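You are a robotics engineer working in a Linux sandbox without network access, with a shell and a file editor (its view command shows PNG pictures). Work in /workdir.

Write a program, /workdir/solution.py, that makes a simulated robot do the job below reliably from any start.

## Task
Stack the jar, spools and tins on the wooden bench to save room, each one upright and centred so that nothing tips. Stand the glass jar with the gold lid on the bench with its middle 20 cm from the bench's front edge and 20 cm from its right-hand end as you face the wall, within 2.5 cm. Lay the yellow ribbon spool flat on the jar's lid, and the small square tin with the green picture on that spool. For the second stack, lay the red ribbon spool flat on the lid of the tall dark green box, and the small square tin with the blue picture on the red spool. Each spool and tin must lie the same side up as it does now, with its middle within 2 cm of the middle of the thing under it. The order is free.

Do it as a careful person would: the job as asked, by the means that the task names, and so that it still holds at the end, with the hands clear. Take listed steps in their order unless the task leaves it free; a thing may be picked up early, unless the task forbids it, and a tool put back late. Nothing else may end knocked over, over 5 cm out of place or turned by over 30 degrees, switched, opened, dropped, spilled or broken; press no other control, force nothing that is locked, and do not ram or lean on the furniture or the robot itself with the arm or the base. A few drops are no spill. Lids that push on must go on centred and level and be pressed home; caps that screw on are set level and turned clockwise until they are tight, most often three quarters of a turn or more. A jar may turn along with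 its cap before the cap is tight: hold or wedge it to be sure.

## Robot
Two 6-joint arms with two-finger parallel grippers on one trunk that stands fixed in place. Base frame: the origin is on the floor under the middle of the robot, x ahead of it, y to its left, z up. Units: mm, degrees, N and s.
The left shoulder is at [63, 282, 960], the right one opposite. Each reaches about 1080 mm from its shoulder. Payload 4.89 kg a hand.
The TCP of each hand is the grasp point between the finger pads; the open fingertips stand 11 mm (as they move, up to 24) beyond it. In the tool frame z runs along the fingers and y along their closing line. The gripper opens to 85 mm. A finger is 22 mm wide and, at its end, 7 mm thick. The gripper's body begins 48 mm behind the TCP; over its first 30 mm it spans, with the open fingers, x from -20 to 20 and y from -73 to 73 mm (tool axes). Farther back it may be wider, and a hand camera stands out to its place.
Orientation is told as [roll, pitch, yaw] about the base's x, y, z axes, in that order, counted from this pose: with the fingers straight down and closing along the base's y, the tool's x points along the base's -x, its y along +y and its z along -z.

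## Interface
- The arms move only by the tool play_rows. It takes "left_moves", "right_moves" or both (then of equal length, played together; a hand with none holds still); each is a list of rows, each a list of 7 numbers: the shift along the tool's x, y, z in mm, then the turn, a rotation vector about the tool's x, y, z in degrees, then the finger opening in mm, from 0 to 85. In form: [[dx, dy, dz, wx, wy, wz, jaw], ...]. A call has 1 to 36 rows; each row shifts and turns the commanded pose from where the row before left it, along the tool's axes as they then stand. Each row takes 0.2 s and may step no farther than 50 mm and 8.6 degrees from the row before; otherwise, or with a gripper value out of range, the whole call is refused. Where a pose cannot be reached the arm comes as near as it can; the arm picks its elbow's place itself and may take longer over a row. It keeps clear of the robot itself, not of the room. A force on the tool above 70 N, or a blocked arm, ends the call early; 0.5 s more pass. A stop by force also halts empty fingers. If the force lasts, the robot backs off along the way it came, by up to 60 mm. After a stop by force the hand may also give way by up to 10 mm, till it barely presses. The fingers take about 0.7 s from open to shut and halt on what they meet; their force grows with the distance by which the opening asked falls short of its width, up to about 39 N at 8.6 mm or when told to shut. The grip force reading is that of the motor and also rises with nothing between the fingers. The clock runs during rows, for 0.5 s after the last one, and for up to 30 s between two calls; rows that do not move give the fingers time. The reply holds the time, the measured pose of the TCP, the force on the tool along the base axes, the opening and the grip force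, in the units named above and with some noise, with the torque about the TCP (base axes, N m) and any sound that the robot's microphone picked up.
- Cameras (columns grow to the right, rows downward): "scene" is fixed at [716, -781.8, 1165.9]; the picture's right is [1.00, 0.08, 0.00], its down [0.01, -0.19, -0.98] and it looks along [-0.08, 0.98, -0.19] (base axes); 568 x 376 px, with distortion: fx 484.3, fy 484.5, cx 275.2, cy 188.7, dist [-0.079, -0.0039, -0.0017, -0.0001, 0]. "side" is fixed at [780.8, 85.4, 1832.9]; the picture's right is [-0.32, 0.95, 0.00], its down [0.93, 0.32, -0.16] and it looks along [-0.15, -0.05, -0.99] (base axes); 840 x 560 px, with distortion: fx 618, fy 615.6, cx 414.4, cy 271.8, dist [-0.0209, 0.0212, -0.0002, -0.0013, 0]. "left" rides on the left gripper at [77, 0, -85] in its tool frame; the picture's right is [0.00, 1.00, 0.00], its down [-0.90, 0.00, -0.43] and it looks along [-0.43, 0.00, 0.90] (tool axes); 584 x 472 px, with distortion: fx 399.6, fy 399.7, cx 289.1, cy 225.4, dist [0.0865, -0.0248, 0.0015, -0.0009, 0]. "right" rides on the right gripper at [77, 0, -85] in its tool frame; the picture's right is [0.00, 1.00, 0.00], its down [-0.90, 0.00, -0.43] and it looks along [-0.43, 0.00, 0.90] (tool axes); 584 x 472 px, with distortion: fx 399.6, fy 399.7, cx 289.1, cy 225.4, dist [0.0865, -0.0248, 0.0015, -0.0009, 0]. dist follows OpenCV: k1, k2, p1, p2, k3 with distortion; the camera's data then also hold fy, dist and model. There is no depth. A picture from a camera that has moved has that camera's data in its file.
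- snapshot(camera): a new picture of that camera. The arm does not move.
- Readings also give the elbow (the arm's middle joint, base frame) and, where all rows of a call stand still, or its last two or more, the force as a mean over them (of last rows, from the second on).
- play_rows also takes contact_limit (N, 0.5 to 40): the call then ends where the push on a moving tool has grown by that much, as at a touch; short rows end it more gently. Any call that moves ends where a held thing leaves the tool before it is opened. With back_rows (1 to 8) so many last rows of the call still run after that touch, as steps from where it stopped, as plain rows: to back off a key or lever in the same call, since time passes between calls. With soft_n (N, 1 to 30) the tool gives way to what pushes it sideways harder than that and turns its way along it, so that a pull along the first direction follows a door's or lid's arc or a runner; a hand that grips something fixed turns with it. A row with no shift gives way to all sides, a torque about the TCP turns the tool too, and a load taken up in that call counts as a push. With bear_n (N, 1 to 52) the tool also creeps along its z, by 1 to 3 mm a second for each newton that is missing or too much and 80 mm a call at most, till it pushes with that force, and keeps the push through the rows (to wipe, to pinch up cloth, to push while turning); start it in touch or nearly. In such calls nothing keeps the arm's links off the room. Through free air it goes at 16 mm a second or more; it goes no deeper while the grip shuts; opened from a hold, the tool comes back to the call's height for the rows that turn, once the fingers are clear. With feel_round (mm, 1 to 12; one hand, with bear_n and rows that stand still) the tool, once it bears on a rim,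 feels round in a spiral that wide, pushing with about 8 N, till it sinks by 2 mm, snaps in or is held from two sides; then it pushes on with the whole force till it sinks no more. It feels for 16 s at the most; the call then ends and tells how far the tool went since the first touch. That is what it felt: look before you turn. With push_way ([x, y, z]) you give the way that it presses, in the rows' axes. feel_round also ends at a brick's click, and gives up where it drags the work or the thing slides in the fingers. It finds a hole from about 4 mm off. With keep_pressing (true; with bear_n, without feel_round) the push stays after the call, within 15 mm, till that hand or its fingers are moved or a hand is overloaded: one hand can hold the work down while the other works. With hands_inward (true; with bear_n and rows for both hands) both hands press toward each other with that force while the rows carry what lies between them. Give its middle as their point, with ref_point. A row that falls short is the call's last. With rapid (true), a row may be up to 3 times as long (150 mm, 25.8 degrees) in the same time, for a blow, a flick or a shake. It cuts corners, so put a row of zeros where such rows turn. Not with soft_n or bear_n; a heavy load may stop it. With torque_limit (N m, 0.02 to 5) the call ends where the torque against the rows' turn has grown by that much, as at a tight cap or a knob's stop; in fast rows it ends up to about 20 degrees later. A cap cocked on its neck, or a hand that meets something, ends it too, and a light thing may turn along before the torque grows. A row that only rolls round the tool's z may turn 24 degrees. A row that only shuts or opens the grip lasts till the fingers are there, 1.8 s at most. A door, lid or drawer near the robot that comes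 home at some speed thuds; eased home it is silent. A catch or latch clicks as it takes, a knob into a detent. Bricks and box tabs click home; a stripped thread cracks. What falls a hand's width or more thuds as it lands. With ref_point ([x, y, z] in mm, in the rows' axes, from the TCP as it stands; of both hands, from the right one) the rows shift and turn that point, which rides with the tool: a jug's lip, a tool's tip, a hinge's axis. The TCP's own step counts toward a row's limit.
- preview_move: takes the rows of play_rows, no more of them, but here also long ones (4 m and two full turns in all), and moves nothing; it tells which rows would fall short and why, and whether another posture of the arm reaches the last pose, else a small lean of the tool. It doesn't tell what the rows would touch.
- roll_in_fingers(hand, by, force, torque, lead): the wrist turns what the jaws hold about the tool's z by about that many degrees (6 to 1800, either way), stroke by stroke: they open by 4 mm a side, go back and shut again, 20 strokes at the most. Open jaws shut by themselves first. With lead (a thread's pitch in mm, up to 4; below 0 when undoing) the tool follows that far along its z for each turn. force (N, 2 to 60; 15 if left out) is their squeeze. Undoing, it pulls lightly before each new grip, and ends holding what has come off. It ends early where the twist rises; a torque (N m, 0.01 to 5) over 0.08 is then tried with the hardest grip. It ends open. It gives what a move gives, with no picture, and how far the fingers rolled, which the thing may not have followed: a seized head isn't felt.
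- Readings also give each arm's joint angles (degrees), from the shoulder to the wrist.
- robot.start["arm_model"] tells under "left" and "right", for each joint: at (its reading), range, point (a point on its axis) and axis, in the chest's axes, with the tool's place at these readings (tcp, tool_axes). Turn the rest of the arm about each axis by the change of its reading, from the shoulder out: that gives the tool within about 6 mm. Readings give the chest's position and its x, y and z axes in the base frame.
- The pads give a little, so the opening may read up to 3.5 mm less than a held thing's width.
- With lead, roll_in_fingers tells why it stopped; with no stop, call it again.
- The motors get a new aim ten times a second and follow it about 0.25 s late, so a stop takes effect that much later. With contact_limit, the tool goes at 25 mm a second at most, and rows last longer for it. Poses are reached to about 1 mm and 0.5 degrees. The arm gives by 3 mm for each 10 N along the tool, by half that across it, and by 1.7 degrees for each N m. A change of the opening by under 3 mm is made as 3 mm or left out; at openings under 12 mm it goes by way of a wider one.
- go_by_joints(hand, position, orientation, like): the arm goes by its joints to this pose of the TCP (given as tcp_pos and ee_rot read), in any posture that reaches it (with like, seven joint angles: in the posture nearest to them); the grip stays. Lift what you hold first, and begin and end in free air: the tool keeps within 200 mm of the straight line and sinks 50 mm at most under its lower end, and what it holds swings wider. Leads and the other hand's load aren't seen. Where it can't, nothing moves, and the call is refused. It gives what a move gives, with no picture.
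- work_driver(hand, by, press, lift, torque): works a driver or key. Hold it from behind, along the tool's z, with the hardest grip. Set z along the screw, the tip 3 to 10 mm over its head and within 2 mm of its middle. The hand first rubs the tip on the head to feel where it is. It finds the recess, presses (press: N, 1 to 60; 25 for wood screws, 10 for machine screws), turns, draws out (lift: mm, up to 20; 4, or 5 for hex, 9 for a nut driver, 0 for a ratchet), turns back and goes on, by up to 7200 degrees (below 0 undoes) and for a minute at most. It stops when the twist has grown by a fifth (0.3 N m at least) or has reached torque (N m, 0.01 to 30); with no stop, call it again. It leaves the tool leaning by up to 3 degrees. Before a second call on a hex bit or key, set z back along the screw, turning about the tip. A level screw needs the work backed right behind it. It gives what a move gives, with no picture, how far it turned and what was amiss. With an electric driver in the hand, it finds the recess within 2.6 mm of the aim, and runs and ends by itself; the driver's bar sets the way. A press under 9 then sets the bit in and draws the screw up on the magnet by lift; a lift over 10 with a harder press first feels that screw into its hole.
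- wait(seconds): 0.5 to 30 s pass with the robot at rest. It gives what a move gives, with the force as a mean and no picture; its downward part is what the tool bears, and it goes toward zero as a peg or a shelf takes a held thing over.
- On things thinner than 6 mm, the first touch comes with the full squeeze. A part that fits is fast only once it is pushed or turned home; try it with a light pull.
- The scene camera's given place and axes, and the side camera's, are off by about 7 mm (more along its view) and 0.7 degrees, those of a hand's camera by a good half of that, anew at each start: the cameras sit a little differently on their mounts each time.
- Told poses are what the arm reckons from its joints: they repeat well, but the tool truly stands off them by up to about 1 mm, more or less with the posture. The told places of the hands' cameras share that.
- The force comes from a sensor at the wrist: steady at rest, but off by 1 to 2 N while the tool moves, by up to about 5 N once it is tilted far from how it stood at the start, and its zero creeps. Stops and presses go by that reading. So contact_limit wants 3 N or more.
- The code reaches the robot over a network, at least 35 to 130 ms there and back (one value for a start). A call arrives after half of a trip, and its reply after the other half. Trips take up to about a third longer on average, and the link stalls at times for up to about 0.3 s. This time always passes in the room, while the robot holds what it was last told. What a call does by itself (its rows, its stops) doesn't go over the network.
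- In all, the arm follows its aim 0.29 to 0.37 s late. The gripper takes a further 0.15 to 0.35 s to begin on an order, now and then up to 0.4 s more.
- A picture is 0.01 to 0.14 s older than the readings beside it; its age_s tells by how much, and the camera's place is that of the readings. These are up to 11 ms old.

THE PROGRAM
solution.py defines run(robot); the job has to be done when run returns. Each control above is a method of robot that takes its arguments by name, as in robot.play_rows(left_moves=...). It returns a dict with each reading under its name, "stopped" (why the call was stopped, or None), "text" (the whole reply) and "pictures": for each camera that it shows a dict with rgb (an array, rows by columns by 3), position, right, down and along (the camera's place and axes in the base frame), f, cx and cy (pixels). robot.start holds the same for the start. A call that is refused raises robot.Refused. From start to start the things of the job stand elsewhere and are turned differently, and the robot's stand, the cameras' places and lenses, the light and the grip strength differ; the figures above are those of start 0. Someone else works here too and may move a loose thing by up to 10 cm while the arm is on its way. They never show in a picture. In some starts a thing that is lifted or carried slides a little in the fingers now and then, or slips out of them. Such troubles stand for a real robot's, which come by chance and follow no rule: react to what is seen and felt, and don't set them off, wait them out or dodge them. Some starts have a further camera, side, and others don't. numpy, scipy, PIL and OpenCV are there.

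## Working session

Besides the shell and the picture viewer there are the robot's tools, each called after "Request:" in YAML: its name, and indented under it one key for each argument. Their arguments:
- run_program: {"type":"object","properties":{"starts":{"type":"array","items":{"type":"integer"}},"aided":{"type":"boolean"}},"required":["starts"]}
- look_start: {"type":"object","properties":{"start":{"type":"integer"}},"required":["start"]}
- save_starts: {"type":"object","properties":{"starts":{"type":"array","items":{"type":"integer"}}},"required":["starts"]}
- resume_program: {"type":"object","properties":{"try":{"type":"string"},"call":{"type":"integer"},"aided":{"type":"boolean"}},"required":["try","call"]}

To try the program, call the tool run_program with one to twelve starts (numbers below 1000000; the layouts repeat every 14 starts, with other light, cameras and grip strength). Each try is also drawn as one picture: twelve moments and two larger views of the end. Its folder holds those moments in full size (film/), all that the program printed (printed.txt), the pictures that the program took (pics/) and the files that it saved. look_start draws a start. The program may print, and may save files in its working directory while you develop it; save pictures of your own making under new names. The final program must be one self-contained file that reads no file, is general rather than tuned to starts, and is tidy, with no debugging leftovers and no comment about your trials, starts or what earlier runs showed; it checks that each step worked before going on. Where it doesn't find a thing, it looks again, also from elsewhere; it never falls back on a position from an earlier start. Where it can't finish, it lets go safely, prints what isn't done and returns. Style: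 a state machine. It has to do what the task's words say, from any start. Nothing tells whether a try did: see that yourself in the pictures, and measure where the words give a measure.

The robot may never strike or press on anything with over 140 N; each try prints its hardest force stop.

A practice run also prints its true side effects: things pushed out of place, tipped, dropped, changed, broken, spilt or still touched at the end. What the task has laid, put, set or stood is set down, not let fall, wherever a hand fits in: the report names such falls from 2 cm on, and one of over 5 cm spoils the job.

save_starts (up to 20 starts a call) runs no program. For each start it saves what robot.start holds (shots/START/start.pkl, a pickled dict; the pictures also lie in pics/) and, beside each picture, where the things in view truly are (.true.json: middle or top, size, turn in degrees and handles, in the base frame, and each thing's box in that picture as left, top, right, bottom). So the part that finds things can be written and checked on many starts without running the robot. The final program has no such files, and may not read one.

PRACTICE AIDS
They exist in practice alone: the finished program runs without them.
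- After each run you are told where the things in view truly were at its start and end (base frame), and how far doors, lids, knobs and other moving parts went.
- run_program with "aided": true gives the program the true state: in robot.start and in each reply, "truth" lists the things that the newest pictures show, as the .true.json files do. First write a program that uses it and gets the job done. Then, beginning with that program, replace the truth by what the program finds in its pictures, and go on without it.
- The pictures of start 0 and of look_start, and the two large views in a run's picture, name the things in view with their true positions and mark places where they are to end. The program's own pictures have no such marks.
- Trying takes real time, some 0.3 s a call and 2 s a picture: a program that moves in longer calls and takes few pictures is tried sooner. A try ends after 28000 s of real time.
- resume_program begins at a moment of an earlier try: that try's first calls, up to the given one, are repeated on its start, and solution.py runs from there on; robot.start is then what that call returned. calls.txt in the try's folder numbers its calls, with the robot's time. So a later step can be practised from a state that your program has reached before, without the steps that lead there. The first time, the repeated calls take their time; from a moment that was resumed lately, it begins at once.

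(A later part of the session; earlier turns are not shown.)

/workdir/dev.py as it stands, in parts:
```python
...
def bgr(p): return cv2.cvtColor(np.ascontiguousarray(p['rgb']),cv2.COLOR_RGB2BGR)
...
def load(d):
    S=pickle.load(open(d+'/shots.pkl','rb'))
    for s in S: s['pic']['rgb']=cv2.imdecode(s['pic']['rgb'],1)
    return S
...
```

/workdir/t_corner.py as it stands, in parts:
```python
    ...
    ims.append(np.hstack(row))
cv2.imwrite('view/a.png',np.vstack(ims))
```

Request:
run_program:
  starts: [100,101,102,103,104,105,106,107,108,109,110,111]

```text
start 100: the program ran to its end; ended at 274 s after 117 calls; force stops 0; side effects: none; picture: runs/007_start100/film.png
truly, at the start (base frame, mm): tack jar middle [750.0, 100.0, 894.0], turned -180.0 degrees; wrapping bench top [1015.0, 370.0, 850.0], turned -180.0 degrees; ribbon spool middle [735.0, -123.0, 864.0], turned 3.0 degrees; pill box middle [840.0, 84.0, 855.0], turned -117.0 degrees; ribbon spool middle [715.0, 495.0, 864.0], turned 72.0 degrees; candle box lid middle [870.0, 170.0, 949.0], turned -180.0 degrees; pill box middle [859.0, 289.0, 855.0], turned 69.0 degrees; lid middle [750.0, 100.0, 934.0], turned 180.0 degrees; spare tack middle [737.0, 87.0, 861.0], turned -177.0 degrees; spare tack middle [750.0, 82.0, 861.0], turned -146.0 degrees; ribbon spool middle [720.0, 400.0, 864.0], turned -180.0 degrees; spare tack middle [743.0, 97.0, 861.0], turned 9.0 degrees; spare tack middle [753.0, 93.0, 861.0], turned 40.0 degrees; spare tack middle [763.0, 87.0, 861.0], turned -115.0 degrees; spare tack middle [757.0, 103.0, 861.0], turned 71.0 degrees; spare tack middle [769.0, 100.0, 861.0], turned -84.0 degrees
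truly, at the end (base frame, mm): tack jar middle [817.0, -229.0, 894.0], turned 160.0 degrees; wrapping bench top [1015.0, 370.0, 850.0], turned -180.0 degrees; ribbon spool middle [816.0, -230.0, 955.0], turned -7.0 degrees; pill box middle [820.0, -230.0, 975.0], turned -176.0 degrees; ribbon spool middle [869.0, 170.0, 973.0], turned 23.0 degrees; candle box lid middle [870.0, 170.0, 949.0], turned 180.0 degrees; pill box middle [867.0, 169.0, 992.0], turned 172.0 degrees; ribbon spool middle [720.0, 400.0, 864.0], turned -180.0 degrees
truly, parts that move: blue pill box lid turns from 0 (shut) to 115 (open) degrees: -0 at the start, -0 to -0 on the way, -0 at the end; green pill box lid turns from 0 (shut) to 115 (open) degrees: -0 at the start, -0 to -0 on the way, -0 at the end; pink mirror compact lid turns from 0 (shut) to 115 (open) degrees: -0 at the start, -0 to -0 on the way, -0 at the end; dowel peg slides from 0 (shut) to 16 (open) mm: 0 at the start, 0 to 0 on the way, 0 at the end; tool drawer slides from 0 (shut) to 360 (open) mm: 0 at the start, 0 to 0 on the way, 0 at the end; hanger plate slides from 0 (shut) to 8 (open) mm: -0 at the start, -0 to -0 on the way, -0 at the end; turntable switch turns from -10 (shut) to 10 (open) degrees: -10 at the start, -10 to -10 on the way, -10 at the end; brass frame pin slides from 0 (shut) to 8 (open) mm: 0 at the start, 0 to 0 on the way, 0 at the end
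t=274.4 carry>check_g(blue tin) check_grip>choose(blue tin) search>choose(blue tin)

start 101: the program ran to its end; ended at 257 s after 114 calls; force stops 0; side effects: none; picture: runs/007_start101/film.png
truly, at the start (base frame, mm): tack jar middle [750.0, 50.0, 894.0], turned -180.0 degrees; wrapping bench top [1015.0, 320.0, 850.0], turned -180.0 degrees; ribbon spool middle [750.0, -92.0, 864.0], turned -111.0 degrees; pill box middle [851.0, 14.0, 855.0], turned 39.0 degrees; ribbon spool middle [854.0, 368.0, 864.0], turned -31.0 degrees; candle box lid middle [870.0, 120.0, 949.0], turned -180.0 degrees; pill box middle [806.0, 203.0, 855.0], turned 106.0 degrees; ribbon spool middle [720.0, 350.0, 864.0], turned -180.0 degrees; lid middle [750.0, 50.0, 934.0], turned 180.0 degrees; blue pill box lid middle [806.0, 203.0, 863.0], turned to -0.0 degrees (shut 0.0, open 115.0); candle box middle [870.0, 120.0, 902.0], turned -180.0 degrees
truly, at the end (base frame, mm): tack jar middle [817.0, -277.0, 894.0], turned 156.0 degrees; wrapping bench top [1015.0, 320.0, 850.0], turned -180.0 degrees; ribbon spool middle [816.0, -276.0, 955.0], turned -124.0 degrees; pill box middle [816.0, -275.0, 975.0], turned 1.0 degrees; ribbon spool middle [869.0, 121.0, 973.0], turned -46.0 degrees; candle box lid middle [870.0, 120.0, 949.0], turned 180.0 degrees; pill box middle [868.0, 121.0, 992.0], turned 169.0 degrees; ribbon spool middle [720.0, 350.0, 864.0], turned -180.0 degrees; green pill box lid middle [817.0, -275.0, 984.0], turned to -0.0 degrees (shut 0.0, open 115.0); lid middle [817.0, -277.0, 934.0], turned 156.0 degrees
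truly, parts that move: blue pill box lid turns from 0 (shut) to 115 (open) degrees: -0 at the start, -0 to 0.1 on the way, -0 at the end; green pill box lid turns from 0 (shut) to 115 (open) degrees: -0 at the start, -0 to -0 on the way, -0 at the end; pink mirror compact lid turns from 0 (shut) to 115 (open) degrees: -0 at the start, -0 to -0 on the way, -0 at the end; dowel peg slides from 0 (shut) to 16 (open) mm: 0 at the start, 0 to 0 on the way, 0 at the end; tool drawer slides from 0 (shut) to 360 (open) mm: 0 at the start, 0 to 0 on the way, 0 at the end; hanger plate slides from 0 (shut) to 8 (open) mm: -0 at the start, -0 to -0 on the way, -0 at the end; turntable switch turns from -10 (shut) to 10 (open) degrees: -10 at the start, -10 to -10 on the way, -10 at the end; steel nail slides from 0 (shut) to 18 (open) mm: 0 at the start, 0 to 0 on the way, 0 at the end
t=256.7 carry>check_g(red spoo) check_grip>choose(red spoo) search>choose(red spoo)

start 102: the program ran to its end; ended at 235 s after 101 calls; force stops 0; side effects: none; picture: runs/007_start102/film.png
truly, at the start (base frame, mm): tack jar middle [774.0, 3.0, 894.0], turned 92.0 degrees; ribbon spool middle [736.0, -226.0, 864.0], turned 112.0 degrees; pill box middle [843.0, -97.0, 855.0], turned -15.0 degrees; ribbon spool middle [772.0, 123.0, 864.0], turned 2.0 degrees; candle box lid middle [870.0, 70.0, 949.0], turned 180.0 degrees; pill box middle [873.0, 149.0, 855.0], turned 134.0 degrees; ribbon spool middle [720.0, 300.0, 864.0], turned 180.0 degrees; lid middle [774.0, 3.0, 934.0], turned 92.0 degrees
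truly, at the end (base frame, mm): tack jar middle [818.0, -327.0, 894.0], turned 68.0 degrees; wrapping bench top [1015.0, 270.0, 850.0], turned 180.0 degrees; ribbon spool middle [818.0, -326.0, 955.0], turned 100.0 degrees; pill box middle [818.0, -325.0, 975.0], turned -3.0 degrees; ribbon spool middle [870.0, 69.0, 973.0], turned 0.0 degrees; candle box lid middle [870.0, 70.0, 949.0], turned 180.0 degrees; pill box middle [869.0, 69.0, 992.0], turned 166.0 degrees; green pill box lid middle [818.0, -325.0, 984.0], turned to -0.0 degrees (shut 0.0, open 115.0); ribbon spool middle [720.0, 300.0, 864.0], turned 180.0 degrees; lid middle [818.0, -327.0, 934.0], turned 68.0 degrees
truly, parts that move: green pill box lid turns from 0 (shut) to 115 (open) degrees: -0 at the start, -0 to -0 on the way, -0 at the end; blue pill box lid turns from 0 (shut) to 115 (open) degrees: -0 at the start, -0 to -0 on the way, -0 at the end; pink mirror compact lid turns from 0 (shut) to 115 (open) degrees: -0 at the start, -0 to -0 on the way, -0 at the end; dowel peg slides from 0 (shut) to 16 (open) mm: 0 at the start, 0 to 0 on the way, 0 at the end; tool drawer slides from 0 (shut) to 360 (open) mm: 0 at the start, 0 to 0 on the way, 0 at the end; hanger plate slides from 0 (shut) to 8 (open) mm: -0 at the start, -0 to -0 on the way, -0 at the end; turntable switch turns from -10 (shut) to 10 (open) degrees: -10 at the start, -10 to -10 on the way, -10 at the end; winding key turns from 0 (shut) to 360 (open) degrees: 0 at the start, 0 to 0 on the way, 0 at the end
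t=234.8

start 103: the program ran to its end; ended at 243 s after 108 calls; force stops 0; side effects: none; picture: runs/007_start103/film.png
truly, at the start (base frame, mm): tack jar middle [774.0, 50.0, 894.0], turned 33.0 degrees; wrapping bench top [1015.0, 320.0, 850.0], turned -180.0 degrees; ribbon spool middle [674.0, -59.0, 864.0], turned -132.0 degrees; pill box middle [825.0, -174.0, 855.0], turned -163.0 degrees; ribbon spool middle [672.0, 170.0, 864.0], turned 36.0 degrees; candle box lid middle [870.0, 120.0, 949.0], turned -180.0 degrees; pill box middle [851.0, 316.0, 855.0], turned 175.0 degrees; ribbon spool middle [720.0, 350.0, 864.0], turned -180.0 degrees; lid middle [774.0, 50.0, 934.0], turned 33.0 degrees; spare tack middle [764.0, 65.0, 861.0], turned 67.0 degrees; spare tack middle [756.0, 54.0, 861.0], turned 98.0 degrees
truly, at the end (base frame, mm): tack jar middle [817.0, -280.0, 894.0], turned 10.0 degrees; wrapping bench top [1015.0, 320.0, 850.0], turned -180.0 degrees; ribbon spool middle [817.0, -280.0, 955.0], turned -151.0 degrees; pill box middle [817.0, -280.0, 975.0], turned 140.0 degrees; ribbon spool middle [869.0, 120.0, 973.0], turned 35.0 degrees; candle box lid middle [870.0, 120.0, 949.0], turned 180.0 degrees; pill box middle [868.0, 120.0, 992.0], turned 169.0 degrees; ribbon spool middle [720.0, 350.0, 864.0], turned -180.0 degrees; green pill box lid middle [817.0, -280.0, 984.0], turned to -0.0 degrees (shut 0.0, open 115.0); lid middle [817.0, -280.0, 934.0], turned 10.0 degrees
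truly, parts that move: green pill box lid turns from 0 (shut) to 115 (open) degrees: -0 at the start, -0 to -0 on the way, -0 at the end; blue pill box lid turns from 0 (shut) to 115 (open) degrees: -0 at the start, -0 to -0 on the way, -0 at the end; pink mirror compact lid turns from 0 (shut) to 115 (open) degrees: -0 at the start, -0 to -0 on the way, -0 at the end; dowel peg slides from 0 (shut) to 16 (open) mm: 0 at the start, 0 to 0 on the way, 0 at the end; tool drawer slides from 0 (shut) to 360 (open) mm: 0 at the start, 0 to 0 on the way, 0 at the end; turntable switch turns from -10 (shut) to 10 (open) degrees: -10 at the start, -10 to -10 on the way, -10 at the end; hanger plate slides from 0 (shut) to 8 (open) mm: -0 at the start, -0 to -0 on the way, -0 at the end; black nail slides from 0 (shut) to 21 (open) mm: 0 at the start, 0 to 0 on the way, 0 at the end
t=243.1 grasp>choose(blue tin) approach>choose(blue tin)

start 104: the program ran to its end; ended at 249 s after 103 calls; force stops 0; side effects: none; picture: runs/007_start104/film.png
truly, at the start (base frame, mm): tack jar middle [800.0, 100.0, 894.0], turned 180.0 degrees; wrapping bench top [1065.0, 370.0, 850.0], turned 180.0 degrees; ribbon spool middle [708.0, 59.0, 864.0], turned -70.0 degrees; pill box middle [893.0, -101.0, 855.0], turned -90.0 degrees; ribbon spool middle [712.0, 194.0, 864.0], turned 78.0 degrees; candle box lid middle [920.0, 170.0, 949.0], turned 180.0 degrees; pill box middle [839.0, 311.0, 855.0], turned -18.0 degrees; lid middle [800.0, 100.0, 934.0], turned 180.0 degrees; ribbon spool middle [770.0, 400.0, 864.0], turned 180.0 degrees
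truly, at the end (base frame, mm): tack jar middle [866.0, -228.0, 894.0], turned 157.0 degrees; wrapping bench top [1065.0, 370.0, 850.0], turned 180.0 degrees; ribbon spool middle [866.0, -228.0, 955.0], turned -93.0 degrees; pill box middle [867.0, -227.0, 975.0], turned -86.0 degrees; ribbon spool middle [920.0, 170.0, 973.0], turned 79.0 degrees; candle box lid middle [920.0, 170.0, 949.0], turned 180.0 degrees; pill box middle [919.0, 170.0, 992.0], turned -7.0 degrees; ribbon spool middle [770.0, 400.0, 864.0], turned 180.0 degrees
truly, parts that move: green pill box lid turns from 0 (shut) to 115 (open) degrees: -0 at the start, -0 to -0 on the way, -0 at the end; blue pill box lid turns from 0 (shut) to 115 (open) degrees: -0 at the start, -0 to 0.1 on the way, -0 at the end; pink mirror compact lid turns from 0 (shut) to 115 (open) degrees: -0 at the start, -0 to -0 on the way, -0 at the end; tool drawer slides from 0 (shut) to 360 (open) mm: 0 at the start, 0 to 0 on the way, 0 at the end; hanger plate slides from 0 (shut) to 8 (open) mm: -0 at the start, -0 to -0 on the way, -0 at the end; turntable switch turns from -10 (shut) to 10 (open) degrees: -10 at the start, -10 to -10 on the way, -10 at the end; black nail slides from 0 (shut) to 21 (open) mm: 0 at the start, 0 to 0 on the way, 0 at the end; brass nail slides from 0 (shut) to 15 (open) mm: 0 at the start, 0 to 0 on the way, 0 at the end
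t=248.8

start 105: the program ran to its end; ended at 597 s after 216 calls; force stops 0; side effects: none; picture: runs/007_start105/film.png
truly, at the start (base frame, mm): tack jar middle [750.0, 50.0, 894.0], turned 180.0 degrees; wrapping bench top [1015.0, 320.0, 850.0], turned 180.0 degrees; ribbon spool middle [684.0, -131.0, 864.0], turned 43.0 degrees; pill box middle [850.0, -122.0, 855.0], turned -153.0 degrees; ribbon spool middle [702.0, 173.0, 864.0], turned -172.0 degrees; candle box lid middle [870.0, 120.0, 949.0], turned 180.0 degrees; pill box middle [806.0, 273.0, 855.0], turned -88.0 degrees; ribbon spool middle [720.0, 350.0, 864.0], turned 180.0 degrees; blue pill box lid middle [806.0, 272.0, 863.0], turned to -0.0 degrees (shut 0.0, open 115.0); lid middle [750.0, 50.0, 934.0], turned 180.0 degrees; candle box middle [870.0, 120.0, 902.0], turned 180.0 degrees; spare tack middle [763.0, 63.0, 861.0], turned -53.0 degrees; spare tack middle [743.0, 47.0, 861.0], turned 9.0 degrees; spare tack middle [757.0, 53.0, 861.0], turned 71.0 degrees; shoe hammer middle [976.0, 295.0, 888.0], turned -80.0 degrees; spare tack middle [737.0, 37.0, 861.0], turned -177.0 degrees
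truly, at the end (base frame, mm): tack jar middle [816.0, -280.0, 894.0], turned 158.0 degrees; wrapping bench top [1015.0, 320.0, 850.0], turned 180.0 degrees; ribbon spool middle [817.0, -280.0, 955.0], turned 34.0 degrees; pill box middle [817.0, -279.0, 975.0], turned -179.0 degrees; ribbon spool middle [870.0, 120.0, 973.0], turned -174.0 degrees; candle box lid middle [870.0, 120.0, 949.0], turned 180.0 degrees; pill box middle [868.0, 122.0, 992.0], turned -102.0 degrees; ribbon spool middle [720.0, 350.0, 864.0], turned 180.0 degrees; green pill box lid middle [816.0, -279.0, 984.0], turned to -0.0 degrees (shut 0.0, open 115.0); lid middle [816.0, -280.0, 934.0], turned 158.0 degrees
truly, parts that move: blue pill box lid turns from 0 (shut) to 115 (open) degrees: -0 at the start, -0 to -0 on the way, -0 at the end; green pill box lid turns from 0 (shut) to 115 (open) degrees: -0 at the start, -0 to 0.1 on the way, -0 at the end; pink mirror compact lid turns from 0 (shut) to 115 (open) degrees: -0 at the start, -0 to -0 on the way, -0 at the end; dowel peg slides from 0 (shut) to 16 (open) mm: 0 at the start, 0 to 0 on the way, 0 at the end; tool drawer slides from 0 (shut) to 360 (open) mm: 0 at the start, 0 to 0 on the way, 0 at the end; turntable switch turns from -10 (shut) to 10 (open) degrees: -10 at the start, -10 to -10 on the way, -10 at the end; black nail slides from 0 (shut) to 21 (open) mm: 0 at the start, 0 to 0 on the way, 0 at the end; hanger plate slides from 0 (shut) to 8 (open) mm: -0 at the start, -0 to -0 on the way, -0 at the end
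Not done: the blue tin is not in its place (it was not found).
t=596.7 approach>choose(blue tin) search>choose(blue tin) approach>choose(blue tin) search>choose(blue tin) approach>choose(blue tin) search>choose(blue tin) approach>choose(blue tin) search>choose(blue tin) approach>choose(blue tin) search>choose(blue tin) approach>choose(blue tin) search>choose(blue tin) approach>choose(blue tin) search>choose(blue tin) approach>choose(blue tin) search>choose(blue tin) search>choose(blue tin)

start 106: the program ran to its end; ended at 242 s after 101 calls; force stops 0; side effects: none; picture: runs/007_start106/film.png
truly, at the start (base frame, mm): tack jar middle [734.0, 68.0, 894.0], turned -84.0 degrees; wrapping bench top [1015.0, 320.0, 850.0], turned 180.0 degrees; ribbon spool middle [656.0, -120.0, 864.0], turned -166.0 degrees; pill box middle [841.0, -162.0, 855.0], turned -25.0 degrees; ribbon spool middle [844.0, 3.0, 864.0], turned -145.0 degrees; candle box lid middle [870.0, 120.0, 949.0], turned 180.0 degrees; pill box middle [772.0, 178.0, 855.0], turned 72.0 degrees; ribbon spool middle [720.0, 350.0, 864.0], turned 180.0 degrees; lid middle [734.0, 68.0, 934.0], turned -84.0 degrees; blue pill box lid middle [772.0, 178.0, 863.0], turned to -0.0 degrees (shut 0.0, open 115.0); spare tack middle [752.0, 70.0, 861.0], turned -50.0 degrees; spare tack middle [748.0, 56.0, 861.0], turned -81.0 degrees; candle box middle [870.0, 120.0, 902.0], turned 180.0 degrees; shoe hammer middle [976.0, 295.0, 888.0], turned -80.0 degrees
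truly, at the end (base frame, mm): tack jar middle [817.0, -277.0, 894.0], turned -109.0 degrees; wrapping bench top [1015.0, 320.0, 850.0], turned 180.0 degrees; ribbon spool middle [818.0, -277.0, 955.0], turned 180.0 degrees; pill box middle [819.0, -276.0, 975.0], turned 1.0 degrees; ribbon spool middle [869.0, 120.0, 973.0], turned 178.0 degrees; candle box lid middle [870.0, 120.0, 949.0], turned 180.0 degrees; pill box middle [869.0, 120.0, 992.0], turned 168.0 degrees; ribbon spool middle [720.0, 350.0, 864.0], turned 180.0 degrees; green pill box lid middle [819.0, -276.0, 984.0], turned to -0.0 degrees (shut 0.0, open 115.0); lid middle [817.0, -277.0, 934.0], turned -109.0 degrees
truly, parts that move: blue pill box lid turns from 0 (shut) to 115 (open) degrees: -0 at the start, -0 to -0 on the way, 0 at the end; green pill box lid turns from 0 (shut) to 115 (open) degrees: -0 at the start, -0 to -0 on the way, -0 at the end; pink mirror compact lid turns from 0 (shut) to 115 (open) degrees: -0 at the start, -0 to -0 on the way, -0 at the end; dowel peg slides from 0 (shut) to 16 (open) mm: 0 at the start, 0 to 0 on the way, 0 at the end; tool drawer slides from 0 (shut) to 360 (open) mm: 0 at the start, 0 to 0 on the way, 0 at the end; hanger plate slides from 0 (shut) to 8 (open) mm: -0 at the start, -0 to -0 on the way, -0 at the end; turntable switch turns from -10 (shut) to 10 (open) degrees: -10 at the start, -10 to -10 on the way, -10 at the end; steel frame pin slides from 0 (shut) to 8 (open) mm: 0 at the start, 0 to 0 on the way, 0 at the end
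t=241.6

start 107: the program ran to its end; ended at 252 s after 106 calls; force stops 0; side effects: none; picture: runs/007_start107/film.png
truly, at the start (base frame, mm): tack jar middle [750.0, 0.0, 894.0], turned 180.0 degrees; wrapping bench top [1015.0, 270.0, 850.0], turned 180.0 degrees; ribbon spool middle [661.0, -97.0, 864.0], turned 21.0 degrees; pill box middle [851.0, -49.0, 855.0], turned 12.0 degrees; ribbon spool middle [683.0, 93.0, 864.0], turned -19.0 degrees; candle box lid middle [870.0, 70.0, 949.0], turned 180.0 degrees; pill box middle [841.0, 318.0, 855.0], turned 154.0 degrees; ribbon spool middle [720.0, 300.0, 864.0], turned 180.0 degrees; lid middle [750.0, 0.0, 934.0], turned 180.0 degrees; spare tack middle [743.0, -3.0, 861.0], turned 9.0 degrees; blue pill box lid middle [841.0, 318.0, 863.0], turned to -0.0 degrees (shut 0.0, open 115.0); candle box middle [870.0, 70.0, 902.0], turned 180.0 degrees
truly, at the end (base frame, mm): tack jar middle [816.0, -328.0, 894.0], turned 156.0 degrees; wrapping bench top [1015.0, 270.0, 850.0], turned 180.0 degrees; ribbon spool middle [818.0, -328.0, 955.0], turned 2.0 degrees; pill box middle [819.0, -327.0, 975.0], turned -3.0 degrees; ribbon spool middle [871.0, 70.0, 973.0], turned -17.0 degrees; candle box lid middle [870.0, 70.0, 949.0], turned 180.0 degrees; pill box middle [870.0, 70.0, 992.0], turned 165.0 degrees; green pill box lid middle [820.0, -327.0, 984.0], turned to -0.0 degrees (shut 0.0, open 115.0); ribbon spool middle [720.0, 300.0, 864.0], turned 180.0 degrees; lid middle [816.0, -328.0, 934.0], turned 156.0 degrees
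truly, parts that move: blue pill box lid turns from 0 (shut) to 115 (open) degrees: -0 at the start, -0 to -0 on the way, -0 at the end; green pill box lid turns from 0 (shut) to 115 (open) degrees: -0 at the start, -0 to -0 on the way, -0 at the end; pink mirror compact lid turns from 0 (shut) to 115 (open) degrees: -0 at the start, -0 to -0 on the way, -0 at the end; dowel peg slides from 0 (shut) to 16 (open) mm: 0 at the start, 0 to 0 on the way, 0 at the end; tool drawer slides from 0 (shut) to 360 (open) mm: 0 at the start, 0 to 0 on the way, 0 at the end; hanger plate slides from 0 (shut) to 8 (open) mm: -0 at the start, -0 to -0 on the way, -0 at the end; turntable switch turns from -10 (shut) to 10 (open) degrees: -10 at the start, -10 to -10 on the way, -10 at the end; winding key turns from 0 (shut) to 360 (open) degrees: 0 at the start, 0 to 0 on the way, 0 at the end
t=252.1 grasp>choose(green ti)

start 108: the program ran to its end; ended at 257 s after 108 calls; force stops 0; side effects: none; picture: runs/007_start108/film.png
truly, at the start (base frame, mm): tack jar middle [800.0, 50.0, 894.0], turned 180.0 degrees; wrapping bench top [1065.0, 320.0, 850.0], turned 180.0 degrees; ribbon spool middle [791.0, -113.0, 864.0], turned 99.0 degrees; pill box middle [883.0, 24.0, 855.0], turned -159.0 degrees; ribbon spool middle [705.0, 180.0, 864.0], turned -64.0 degrees; candle box lid middle [920.0, 120.0, 949.0], turned 180.0 degrees; pill box middle [909.0, 325.0, 855.0], turned 174.0 degrees; lid middle [800.0, 50.0, 934.0], turned 180.0 degrees; ribbon spool middle [770.0, 350.0, 864.0], turned 180.0 degrees
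truly, at the end (base frame, mm): tack jar middle [864.0, -275.0, 894.0], turned -172.0 degrees; wrapping bench top [1065.0, 320.0, 850.0], turned 180.0 degrees; ribbon spool middle [864.0, -278.0, 955.0], turned 86.0 degrees; pill box middle [860.0, -281.0, 975.0], turned -180.0 degrees; ribbon spool middle [919.0, 120.0, 973.0], turned -66.0 degrees; candle box lid middle [920.0, 120.0, 949.0], turned 180.0 degrees; pill box middle [919.0, 119.0, 992.0], turned 169.0 degrees; ribbon spool middle [770.0, 350.0, 864.0], turned 180.0 degrees
truly, parts that move: blue pill box lid turns from 0 (shut) to 115 (open) degrees: -0 at the start, -0 to -0 on the way, -0 at the end; green pill box lid turns from 0 (shut) to 115 (open) degrees: -0 at the start, -0 to -0 on the way, -0 at the end; dowel peg slides from 0 (shut) to 16 (open) mm: 0 at the start, 0 to 0 on the way, 0 at the end; pink mirror compact lid turns from 0 (shut) to 115 (open) degrees: -0 at the start, -0 to -0 on the way, -0 at the end; steel frame pin slides from 0 (shut) to 8 (open) mm: 0 at the start, 0 to 0 on the way, 0 at the end; hanger plate slides from 0 (shut) to 8 (open) mm: -0 at the start, -0 to -0 on the way, -0 at the end; brass frame pin slides from 0 (shut) to 8 (open) mm: 0 at the start, 0 to 0 on the way, 0 at the end; turntable switch turns from -10 (shut) to 10 (open) degrees: -10 at the start, -10 to -10 on the way, -10 at the end
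t=256.9 approach>choose(jar) search>choose(jar)

start 109: the program ran to its end; ended at 260 s after 111 calls; force stops 0; side effects: none; picture: runs/007_start109/film.png
truly, at the start (base frame, mm): tack jar middle [824.0, -20.0, 894.0], turned 164.0 degrees; ribbon spool middle [723.0, -205.0, 864.0], turned 170.0 degrees; pill box middle [874.0, -213.0, 855.0], turned 166.0 degrees; ribbon spool middle [662.0, 183.0, 864.0], turned -126.0 degrees; candle box lid middle [870.0, 70.0, 949.0], turned 180.0 degrees; pill box middle [840.0, 139.0, 855.0], turned 94.0 degrees; ribbon spool middle [720.0, 300.0, 864.0], turned 180.0 degrees; lid middle [824.0, -20.0, 934.0], turned 164.0 degrees; blue pill box lid middle [840.0, 139.0, 863.0], turned to -0.0 degrees (shut 0.0, open 115.0); candle box middle [870.0, 70.0, 902.0], turned 180.0 degrees; spare tack middle [819.0, -38.0, 861.0], turned -162.0 degrees; green pill box lid middle [874.0, -213.0, 865.0], turned to -0.0 degrees (shut 0.0, open 115.0); spare tack middle [833.0, -36.0, 861.0], turned -131.0 degrees
truly, at the end (base frame, mm): tack jar middle [817.0, -330.0, 894.0], turned 128.0 degrees; wrapping bench top [1015.0, 270.0, 850.0], turned 180.0 degrees; ribbon spool middle [817.0, -331.0, 955.0], turned 164.0 degrees; pill box middle [818.0, -332.0, 975.0], turned 177.0 degrees; ribbon spool middle [870.0, 70.0, 973.0], turned -132.0 degrees; candle box lid middle [870.0, 70.0, 949.0], turned 180.0 degrees; pill box middle [871.0, 70.0, 992.0], turned 166.0 degrees; green pill box lid middle [817.0, -332.0, 984.0], turned to -0.0 degrees (shut 0.0, open 115.0); ribbon spool middle [720.0, 300.0, 864.0], turned 180.0 degrees; lid middle [817.0, -330.0, 934.0], turned 128.0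 degrees
truly, parts that move: blue pill box lid turns from 0 (shut) to 115 (open) degrees: -0 at the start, -0 to -0 on the way, -0 at the end; green pill box lid turns from 0 (shut) to 115 (open) degrees: -0 at the start, -0 to 0.1 on the way, -0 at the end; pink mirror compact lid turns from 0 (shut) to 115 (open) degrees: -0 at the start, -0 to -0 on the way, -0 at the end; dowel peg slides from 0 (shut) to 16 (open) mm: 0 at the start, 0 to 0 on the way, 0 at the end; tool drawer slides from 0 (shut) to 360 (open) mm: 0 at the start, 0 to 0 on the way, 0 at the end; hanger plate slides from 0 (shut) to 8 (open) mm: -0 at the start, -0 to -0 on the way, -0 at the end; turntable switch turns from -10 (shut) to 10 (open) degrees: -10 at the start, -10 to -10 on the way, -10 at the end; winding key turns from 0 (shut) to 360 (open) degrees: 0 at the start, 0 to 0 on the way, 0 at the end
t=260.1 grasp>choose(green ti) approach>choose(green ti)

start 110: the program ran to its end; ended at 265 s after 114 calls; force stops 0; side effects: none; picture: runs/007_start110/film.png
truly, at the start (base frame, mm): tack jar middle [750.0, 100.0, 894.0], turned -180.0 degrees; wrapping bench top [1015.0, 370.0, 850.0], turned -180.0 degrees; ribbon spool middle [683.0, -118.0, 864.0], turned 8.0 degrees; pill box middle [806.0, -143.0, 855.0], turned -82.0 degrees; ribbon spool middle [726.0, 214.0, 864.0], turned 74.0 degrees; candle box lid middle [870.0, 170.0, 949.0], turned -180.0 degrees; pill box middle [827.0, 369.0, 855.0], turned 97.0 degrees; ribbon spool middle [720.0, 400.0, 864.0], turned -180.0 degrees; lid middle [750.0, 100.0, 934.0], turned 180.0 degrees; blue pill box lid middle [827.0, 369.0, 863.0], turned to -0.0 degrees (shut 0.0, open 115.0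); candle box middle [870.0, 170.0, 902.0], turned -180.0 degrees
truly, at the end (base frame, mm): tack jar middle [819.0, -228.0, 894.0], turned 157.0 degrees; wrapping bench top [1015.0, 370.0, 850.0], turned -180.0 degrees; ribbon spool middle [819.0, -228.0, 955.0], turned -6.0 degrees; pill box middle [821.0, -227.0, 975.0], turned 5.0 degrees; ribbon spool middle [871.0, 171.0, 973.0], turned 72.0 degrees; candle box lid middle [870.0, 170.0, 949.0], turned -180.0 degrees; pill box middle [871.0, 171.0, 992.0], turned 172.0 degrees; ribbon spool middle [720.0, 400.0, 864.0], turned -180.0 degrees
truly, parts that move: blue pill box lid turns from 0 (shut) to 115 (open) degrees: -0 at the start, -0 to -0 on the way, -0 at the end; green pill box lid turns from 0 (shut) to 115 (open) degrees: -0 at the start, -0 to -0 on the way, -0 at the end; pink mirror compact lid turns from 0 (shut) to 115 (open) degrees: -0 at the start, -0 to -0 on the way, -0 at the end; dowel peg slides from 0 (shut) to 16 (open) mm: 0 at the start, 0 to 0 on the way, 0 at the end; tool drawer slides from 0 (shut) to 360 (open) mm: 0 at the start, 0 to 0 on the way, 0 at the end; turntable switch turns from -10 (shut) to 10 (open) degrees: -10 at the start, -10 to -10 on the way, -10 at the end; hanger plate slides from 0 (shut) to 8 (open) mm: -0 at the start, -0 to -0 on the way, -0 at the end; black nail slides from 0 (shut) to 21 (open) mm: 0 at the start, 0 to 0 on the way, 0 at the end
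t=265.0 carry>check_g(blue tin) check_grip>choose(blue tin) search>choose(blue tin)

start 111: the program ran to its end; ended at 269 s after 108 calls; force stops 0; side effects: none; picture: runs/007_start111/film.png
truly, at the start (base frame, mm): tack jar middle [766.0, 14.0, 894.0], turned 1.0 degrees; wrapping bench top [1015.0, 270.0, 850.0], turned 180.0 degrees; ribbon spool middle [647.0, -56.0, 864.0], turned 5.0 degrees; pill box middle [856.0, -174.0, 855.0], turned -169.0 degrees; ribbon spool middle [730.0, 109.0, 864.0], turned 110.0 degrees; candle box lid middle [870.0, 70.0, 949.0], turned 180.0 degrees; pill box middle [814.0, 362.0, 855.0], turned -152.0 degrees; ribbon spool middle [720.0, 300.0, 864.0], turned 180.0 degrees; lid middle [766.0, 14.0, 934.0], turned 1.0 degrees; blue pill box lid middle [814.0, 362.0, 863.0], turned to -0.0 degrees (shut 0.0, open 115.0)
truly, at the end (base frame, mm): tack jar middle [815.0, -327.0, 894.0], turned -24.0 degrees; wrapping bench top [1015.0, 270.0, 850.0], turned 180.0 degrees; ribbon spool middle [814.0, -327.0, 955.0], turned -18.0 degrees; pill box middle [814.0, -326.0, 975.0], turned 176.0 degrees; ribbon spool middle [870.0, 70.0, 973.0], turned 109.0 degrees; candle box lid middle [870.0, 70.0, 949.0], turned -180.0 degrees; pill box middle [869.0, 70.0, 992.0], turned -175.0 degrees; green pill box lid middle [814.0, -326.0, 984.0], turned to -0.0 degrees (shut 0.0, open 115.0); ribbon spool middle [720.0, 300.0, 864.0], turned 180.0 degrees; lid middle [815.0, -327.0, 934.0], turned -24.0 degrees
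truly, parts that move: blue pill box lid turns from 0 (shut) to 115 (open) degrees: -0 at the start, -0 to -0 on the way, -0 at the end; green pill box lid turns from 0 (shut) to 115 (open) degrees: -0 at the start, -0 to -0 on the way, -0 at the end; pink mirror compact lid turns from 0 (shut) to 115 (open) degrees: -0 at the start, -0 to -0 on the way, -0 at the end; dowel peg slides from 0 (shut) to 16 (open) mm: 0 at the start, 0 to 0 on the way, 0 at the end; tool drawer slides from 0 (shut) to 360 (open) mm: 0 at the start, 0 to 0 on the way, 0 at the end; hanger plate slides from 0 (shut) to 8 (open) mm: -0 at the start, -0 to -0 on the way, -0 at the end; turntable switch turns from -10 (shut) to 10 (open) degrees: -10 at the start, -10 to -10 on the way, -10 at the end; black nail slides from 0 (shut) to 21 (open) mm: 0 at the start, 0 to 0 on the way, 0 at the end
t=268.8 approach>choose(blue tin) search>choose(blue tin)
```

```bash
cd /workdir && grep -v "rows" runs/007_start105/log.txt | grep -n -A14 "MOVE blue tin" | cut -c1-170 | head -60; for s in 108 111 103 107 109; do echo == $s; grep -v rows runs/007_start$s/log.txt | grep -B5 -A3 -E "(approach|grasp) -> CHOOSE" | cut -c1-150; done
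```

```text
104:  MOVE blue tin left grasp [797.3, 272.0, 873.7] y1 t15 release [866.3, 119.7, 1013.1] y-11 t15 open 62 cost 4 onto red spool
105-    pic 35 left
106-    see red spool None
107-    see blue tin None
108-t208.1 approach -> CHOOSE cpu0.7
109-t208.1 choose -> SEARCH cpu0.0
110-    pic 36 left
111-    see red spool None
112-t211.5 search -> CHOOSE cpu2.6
113-   {'jar': [815.6, -280.2, 940.5, -0.0], 'dark green box': [870.1, 119.0, 959.4, 180.0], 'yellow spool': [816.5, -280.0, 969.4, 0.0], 'red spool': [870.3, 118.8, 987.
114-t211.5 choose -> APPROACH cpu0.1
115:  MOVE blue tin left grasp [806.2, 275.5, 876.2] y-88 t15 release [866.3, 119.7, 1013.1] y-11 t15 open 62 cost 11 onto red spool
116-    pic 37 left
117-    see red spool None
118-    see blue tin None
119-t219.7 approach -> CHOOSE cpu0.7
120-t219.7 choose -> SEARCH cpu0.0
121-    pic 38 left
122-    see red spool None
123-t226.0 search -> CHOOSE cpu2.7
124-   {'jar': [815.6, -280.2, 940.5, -0.0], 'dark green box': [870.1, 119.0, 959.4, 180.0], 'yellow spool': [816.5, -280.0, 969.4, 0.0], 'red spool': [870.3, 118.8, 987.
125-t226.0 choose -> APPROACH cpu0.2
126:  MOVE blue tin left grasp [806.4, 275.5, 876.2] y92 t-15 release [869.0, 122.8, 1013.1] y109 t-15 open 62 cost 18 onto red spool
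127-    pic 39 left
128-    see red spool None
129-    see blue tin None
130-t234.5 approach -> CHOOSE cpu0.7
131-t234.5 choose -> SEARCH cpu0.0
132-    pic 40 left
133-    see red spool None
134-    pic 41 right
135-    see red spool [868.0, 120.9, 987.3] y8 q0.81 s0.61 shift 3.1
136-t253.2 search -> CHOOSE cpu4.6
137-   {'jar': [815.6, -280.2, 940.5, -0.0], 'dark green box': [870.1, 119.0, 959.4, 180.0], 'yellow spool': [816.5, -280.0, 969.4, 0.0], 'red spool': [870.3, 118.8, 987.
138-t253.2 choose -> APPROACH cpu0.2
139:  MOVE blue tin left grasp [804.0, 276.7, 876.1] y-88 t15 release [866.3, 119.7, 1013.1] y-11 t15 open 62 cost 56 onto red spool
140-    pic 42 left
141-    see red spool None
142-    see blue tin None
143-t266.5 approach -> CHOOSE cpu0.7
144-t266.5 choose -> SEARCH cpu0.0
145-    pic 43 left
146-    see red spool None
147-t272.8 search -> CHOOSE cpu2.9
148-   {'jar': [815.6, -280.2, 940.5, -0.0], 'dark green box': [870.1, 119.0, 959.4, 180.0], 'yellow spool': [816.5, -280.0, 969.4, 0.0], 'red spool': [870.3, 118.8, 987.
149-t272.8 choose -> APPROACH cpu0.3
150:  MOVE blue tin left grasp [806.4, 275.5, 876.1] y92 t-15 release [869.0, 122.8, 1013.1] y109 t-15 open 62 cost 63 onto red spool
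151-    pic 44 left
152-    see red spool None
153-    see blue tin None
154-t281.6 approach -> CHOOSE cpu0.8
155-t281.6 choose -> SEARCH cpu0.0
156-    pic 45 left
157-    see red spool None
158-    pic 46 right
159-    see red spool [867.5, 120.5, 987.3] y9 q0.82 s0.61 shift 3.2
160-t300.4 search -> CHOOSE cpu4.6
161-   {'jar': [815.6, -280.2, 940.5, -0.0], 'dark green box': [870.1, 119.0, 959.4, 180.0], 'yellow spool': [816.5, -280.0, 969.4, 0.0], 'red spool': [870.3, 118.8, 987.
162-t300.4 choose -> APPROACH cpu0.2
163:  MOVE blue tin left grasp [799.9, 271.9, 875.4] y2 t15 release [866.4, 119.6, 1012.5] y-11 t15 open 66 cost 79 onto red spool
== 108
  MOVE jar right grasp [797.2, 47.1, 903.5] y24 t8 release [861.6, -274.5, 903.4] y1 t8 open 80 cost 2 onto None
    pic 12 right
    see dark green box [927.3, 112.8, 956.5] y180 q0.60 s0.46 shift 11.6
    see green tin [885.5, 19.3, 865.8] y201 q0.63 s0.77 shift 11.5
    see jar None
t75.1 approach -> CHOOSE cpu1.4
t75.1 choose -> SEARCH cpu0.0
    pic 13 left
    see green tin [879.5, 21.8, 865.8] y201 q0.62 s0.84 shift 6.5
== 111
t199.3 choose -> APPROACH cpu0.1
  MOVE blue tin left grasp [808.5, 358.4, 871.7] y28 t22 release [864.2, 71.3, 1013.2] y-15 t22 open 62 cost 10 onto red spool
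    pic 31 left
    see red spool None
    see blue tin None
t202.7 approach -> CHOOSE cpu0.3
t202.7 choose -> SEARCH cpu0.0
    pic 32 left
    see red spool None
== 103
    see red spool None
    see blue tin [850.4, 315.9, 863.7] y174 q0.84 s0.81 shift 3.1
t190.2 approach -> GRASP cpu0.6
    pic 32 left
    see blue tin None
t194.8 grasp -> CHOOSE cpu0.3
t194.8 choose -> APPROACH cpu0.2
  MOVE blue tin left grasp [850.0, 311.9, 872.9] y84 t15 release [863.5, 121.2, 1011.3] y-11 t15 open 66 cost 42 onto red spool
    pic 33 left
    see red spool None
    see blue tin [893.5, 370.1, 863.8] y175 q0.91 s0.69 shift 69.4
t200.1 approach -> CHOOSE cpu0.8
t200.1 choose -> APPROACH cpu0.1
  MOVE blue tin left grasp [889.4, 370.5, 873.7] y-5 t15 release [863.3, 121.2, 1012.0] y-11 t15 open 62 cost 5 onto red spool
    pic 34 left
== 107
    see yellow spool None
    see green tin [849.2, -50.1, 869.9] y12 q0.76 s0.88 shift 0.7
t141.8 approach -> GRASP cpu1.3
    pic 22 right
    see green tin [785.5, -72.3, 869.2] y11 q0.68 s0.97 shift 67.6
t148.1 grasp -> CHOOSE cpu0.8
t148.1 choose -> APPROACH cpu0.2
  MOVE green tin right grasp [785.5, -72.3, 873.9] y11 t0 release [816.8, -328.4, 993.4] y-3 t0 open 66 cost 1 onto yellow spool
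    pic 23 right
== 109
    see yellow spool None
    see green tin [873.2, -213.4, 869.4] y166 q0.98 s0.93 shift 1.2
t134.3 approach -> GRASP cpu0.9
    pic 22 right
    see green tin None
t139.9 grasp -> CHOOSE cpu0.8
t139.9 choose -> APPROACH cpu0.2
  MOVE green tin right grasp [873.2, -213.4, 874.1] y166 t0 release [817.0, -330.8, 993.1] y-3 t0 open 66 cost 15 onto yellow spool
    pic 23 right
    see yellow spool None
    see green tin [901.1, -281.0, 869.6] y172 q0.90 s0.95 shift 75.9
t150.0 approach -> CHOOSE cpu1.4
t150.0 choose -> APPROACH cpu0.1
  MOVE green tin right grasp [901.1, -281.0, 874.4] y-8 t0 release [817.0, -330.8, 993.1] y-3 t0 open 66 cost 14 onto yellow spool
    pic 24 right
```

```bash
cd /workdir && cat > show.py <<'EOF'
# usage: show.py run:idx ...   -> view/a.png
from dev import *
import sys
ims=[]; C={}
for a in sys.argv[1:]:
    r,i=a.split(':'); d=glob.glob(f'runs/*{r}')[-1] if not r.startswith('runs') else r
    if d not in C: C[d]=load(d)
    s=C[d][int(i)]; im=bgr(s['pic']); cv2.putText(im,a+' '+s['tag'],(5,15),0,0.5,(0,255,255),1); ims.append(im)
n=3 if len(ims)>4 else 2
while len(ims)%n: ims.append(ims[0]*0)
cv2.imwrite('view/a.png',np.vstack([np.hstack(ims[i:i+n]) for i in range(0,len(ims),n)]))
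EOF
python3 show.py 007_start105:35 007_start105:36 007_start105:37 007_start108:12 007_start111:31 007_start111:32; grep -A2 "survey ->" runs/007_start1*/log.txt | grep level | cut -c1-220
```

```text
runs/007_start100/log.txt-  level 849.5862337634966 goal [815.7, -229.2, 849.6] 0.75 clutter 66 {'left': [0.6, 1.3, 3.1, 0.3, 0.1, -0.3], 'right': [2.0, -1.3, 2.7, -0.1, 0.1, 0.2]}
runs/007_start101/log.txt-  level 848.5298665362865 goal [817.6, -276.8, 848.5] -0.5 clutter 87 {'left': [1.3, 1.0, 3.9, -0.0, -0.1, -0.1], 'right': [-1.4, -1.7, 4.7, 0.2, 0.0, -0.1]}
runs/007_start102/log.txt-  level 844.0228870705315 goal [816.0, -325.8, 844.0] -0.75 clutter 93 {'left': [3.0, 1.5, -9.1, -0.3, -0.1, 0.2], 'right': None}
runs/007_start103/log.txt-  level 847.630318454596 goal [815.4, -280.5, 847.6] 0.25 clutter 85 {'left': [-1.8, 0.2, -3.0, -0.2, -0.3, 0.2], 'right': [0.2, -2.7, 2.1, -0.3, 0.0, 0.3]}
runs/007_start104/log.txt-  level 849.8406271478104 goal [866.2, -228.1, 849.8] -0.25 clutter 64 {'left': [-3.4, -0.4, 1.3, -0.3, 0.2, 0.1], 'right': [-0.9, 2.4, 2.3, 0.2, -0.0, -0.4]}
runs/007_start105/log.txt-  level 847.8207532972845 goal [815.9, -279.6, 847.8] 0.25 clutter 61 {'left': [-1.5, -1.3, -2.3, 0.0, 0.0, -0.0], 'right': [-1.6, 1.6, -0.5, 0.2, -0.2, -0.2]}
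runs/007_start106/log.txt-  level 849.1272876035603 goal [817.1, -277.1, 849.1] 0.0 clutter 87 {'left': [-0.7, 2.0, 0.7, -0.0, 0.1, -0.0], 'right': [-0.9, -0.5, 1.3, 0.1, 0.0, -0.1]}
runs/007_start107/log.txt-  level 851.7274070059146 goal [815.6, -327.2, 851.7] 0.0 clutter 64 {'left': [3.5, -4.4, -2.7, 0.2, 0.0, -0.1], 'right': [-1.3, 1.9, 2.6, -0.1, -0.0, 0.0]}
runs/007_start108/log.txt-  level 847.4441786391712 goal [861.6, -274.5, 847.4] 1.0 clutter 78 {'left': [-0.2, -2.0, -0.4, -0.3, -0.2, 0.3], 'right': None}
runs/007_start109/log.txt-  level 850.7531117870394 goal [816.5, -330.1, 850.8] 0.0 clutter 80 {'left': [0.1, 0.4, -0.4, 0.0, 0.0, -0.0], 'right': [3.9, 2.7, -9.2, -0.2, 0.0, 0.1]}
runs/007_start110/log.txt-  level 852.0740754143901 goal [816.1, -227.4, 852.1] 0.25 clutter 69 {'left': [0.0, 0.3, -2.9, -0.2, 0.1, 0.3], 'right': [3.5, 1.3, -1.8, -0.1, 0.2, 0.0]}
runs/007_start111/log.txt-  level 845.3023895378803 goal [815.4, -326.4, 845.3] 2.0 clutter 71 {'left': [-5.8, -1.2, 4.8, -0.2, -0.1, -0.0], 'right': None}
```

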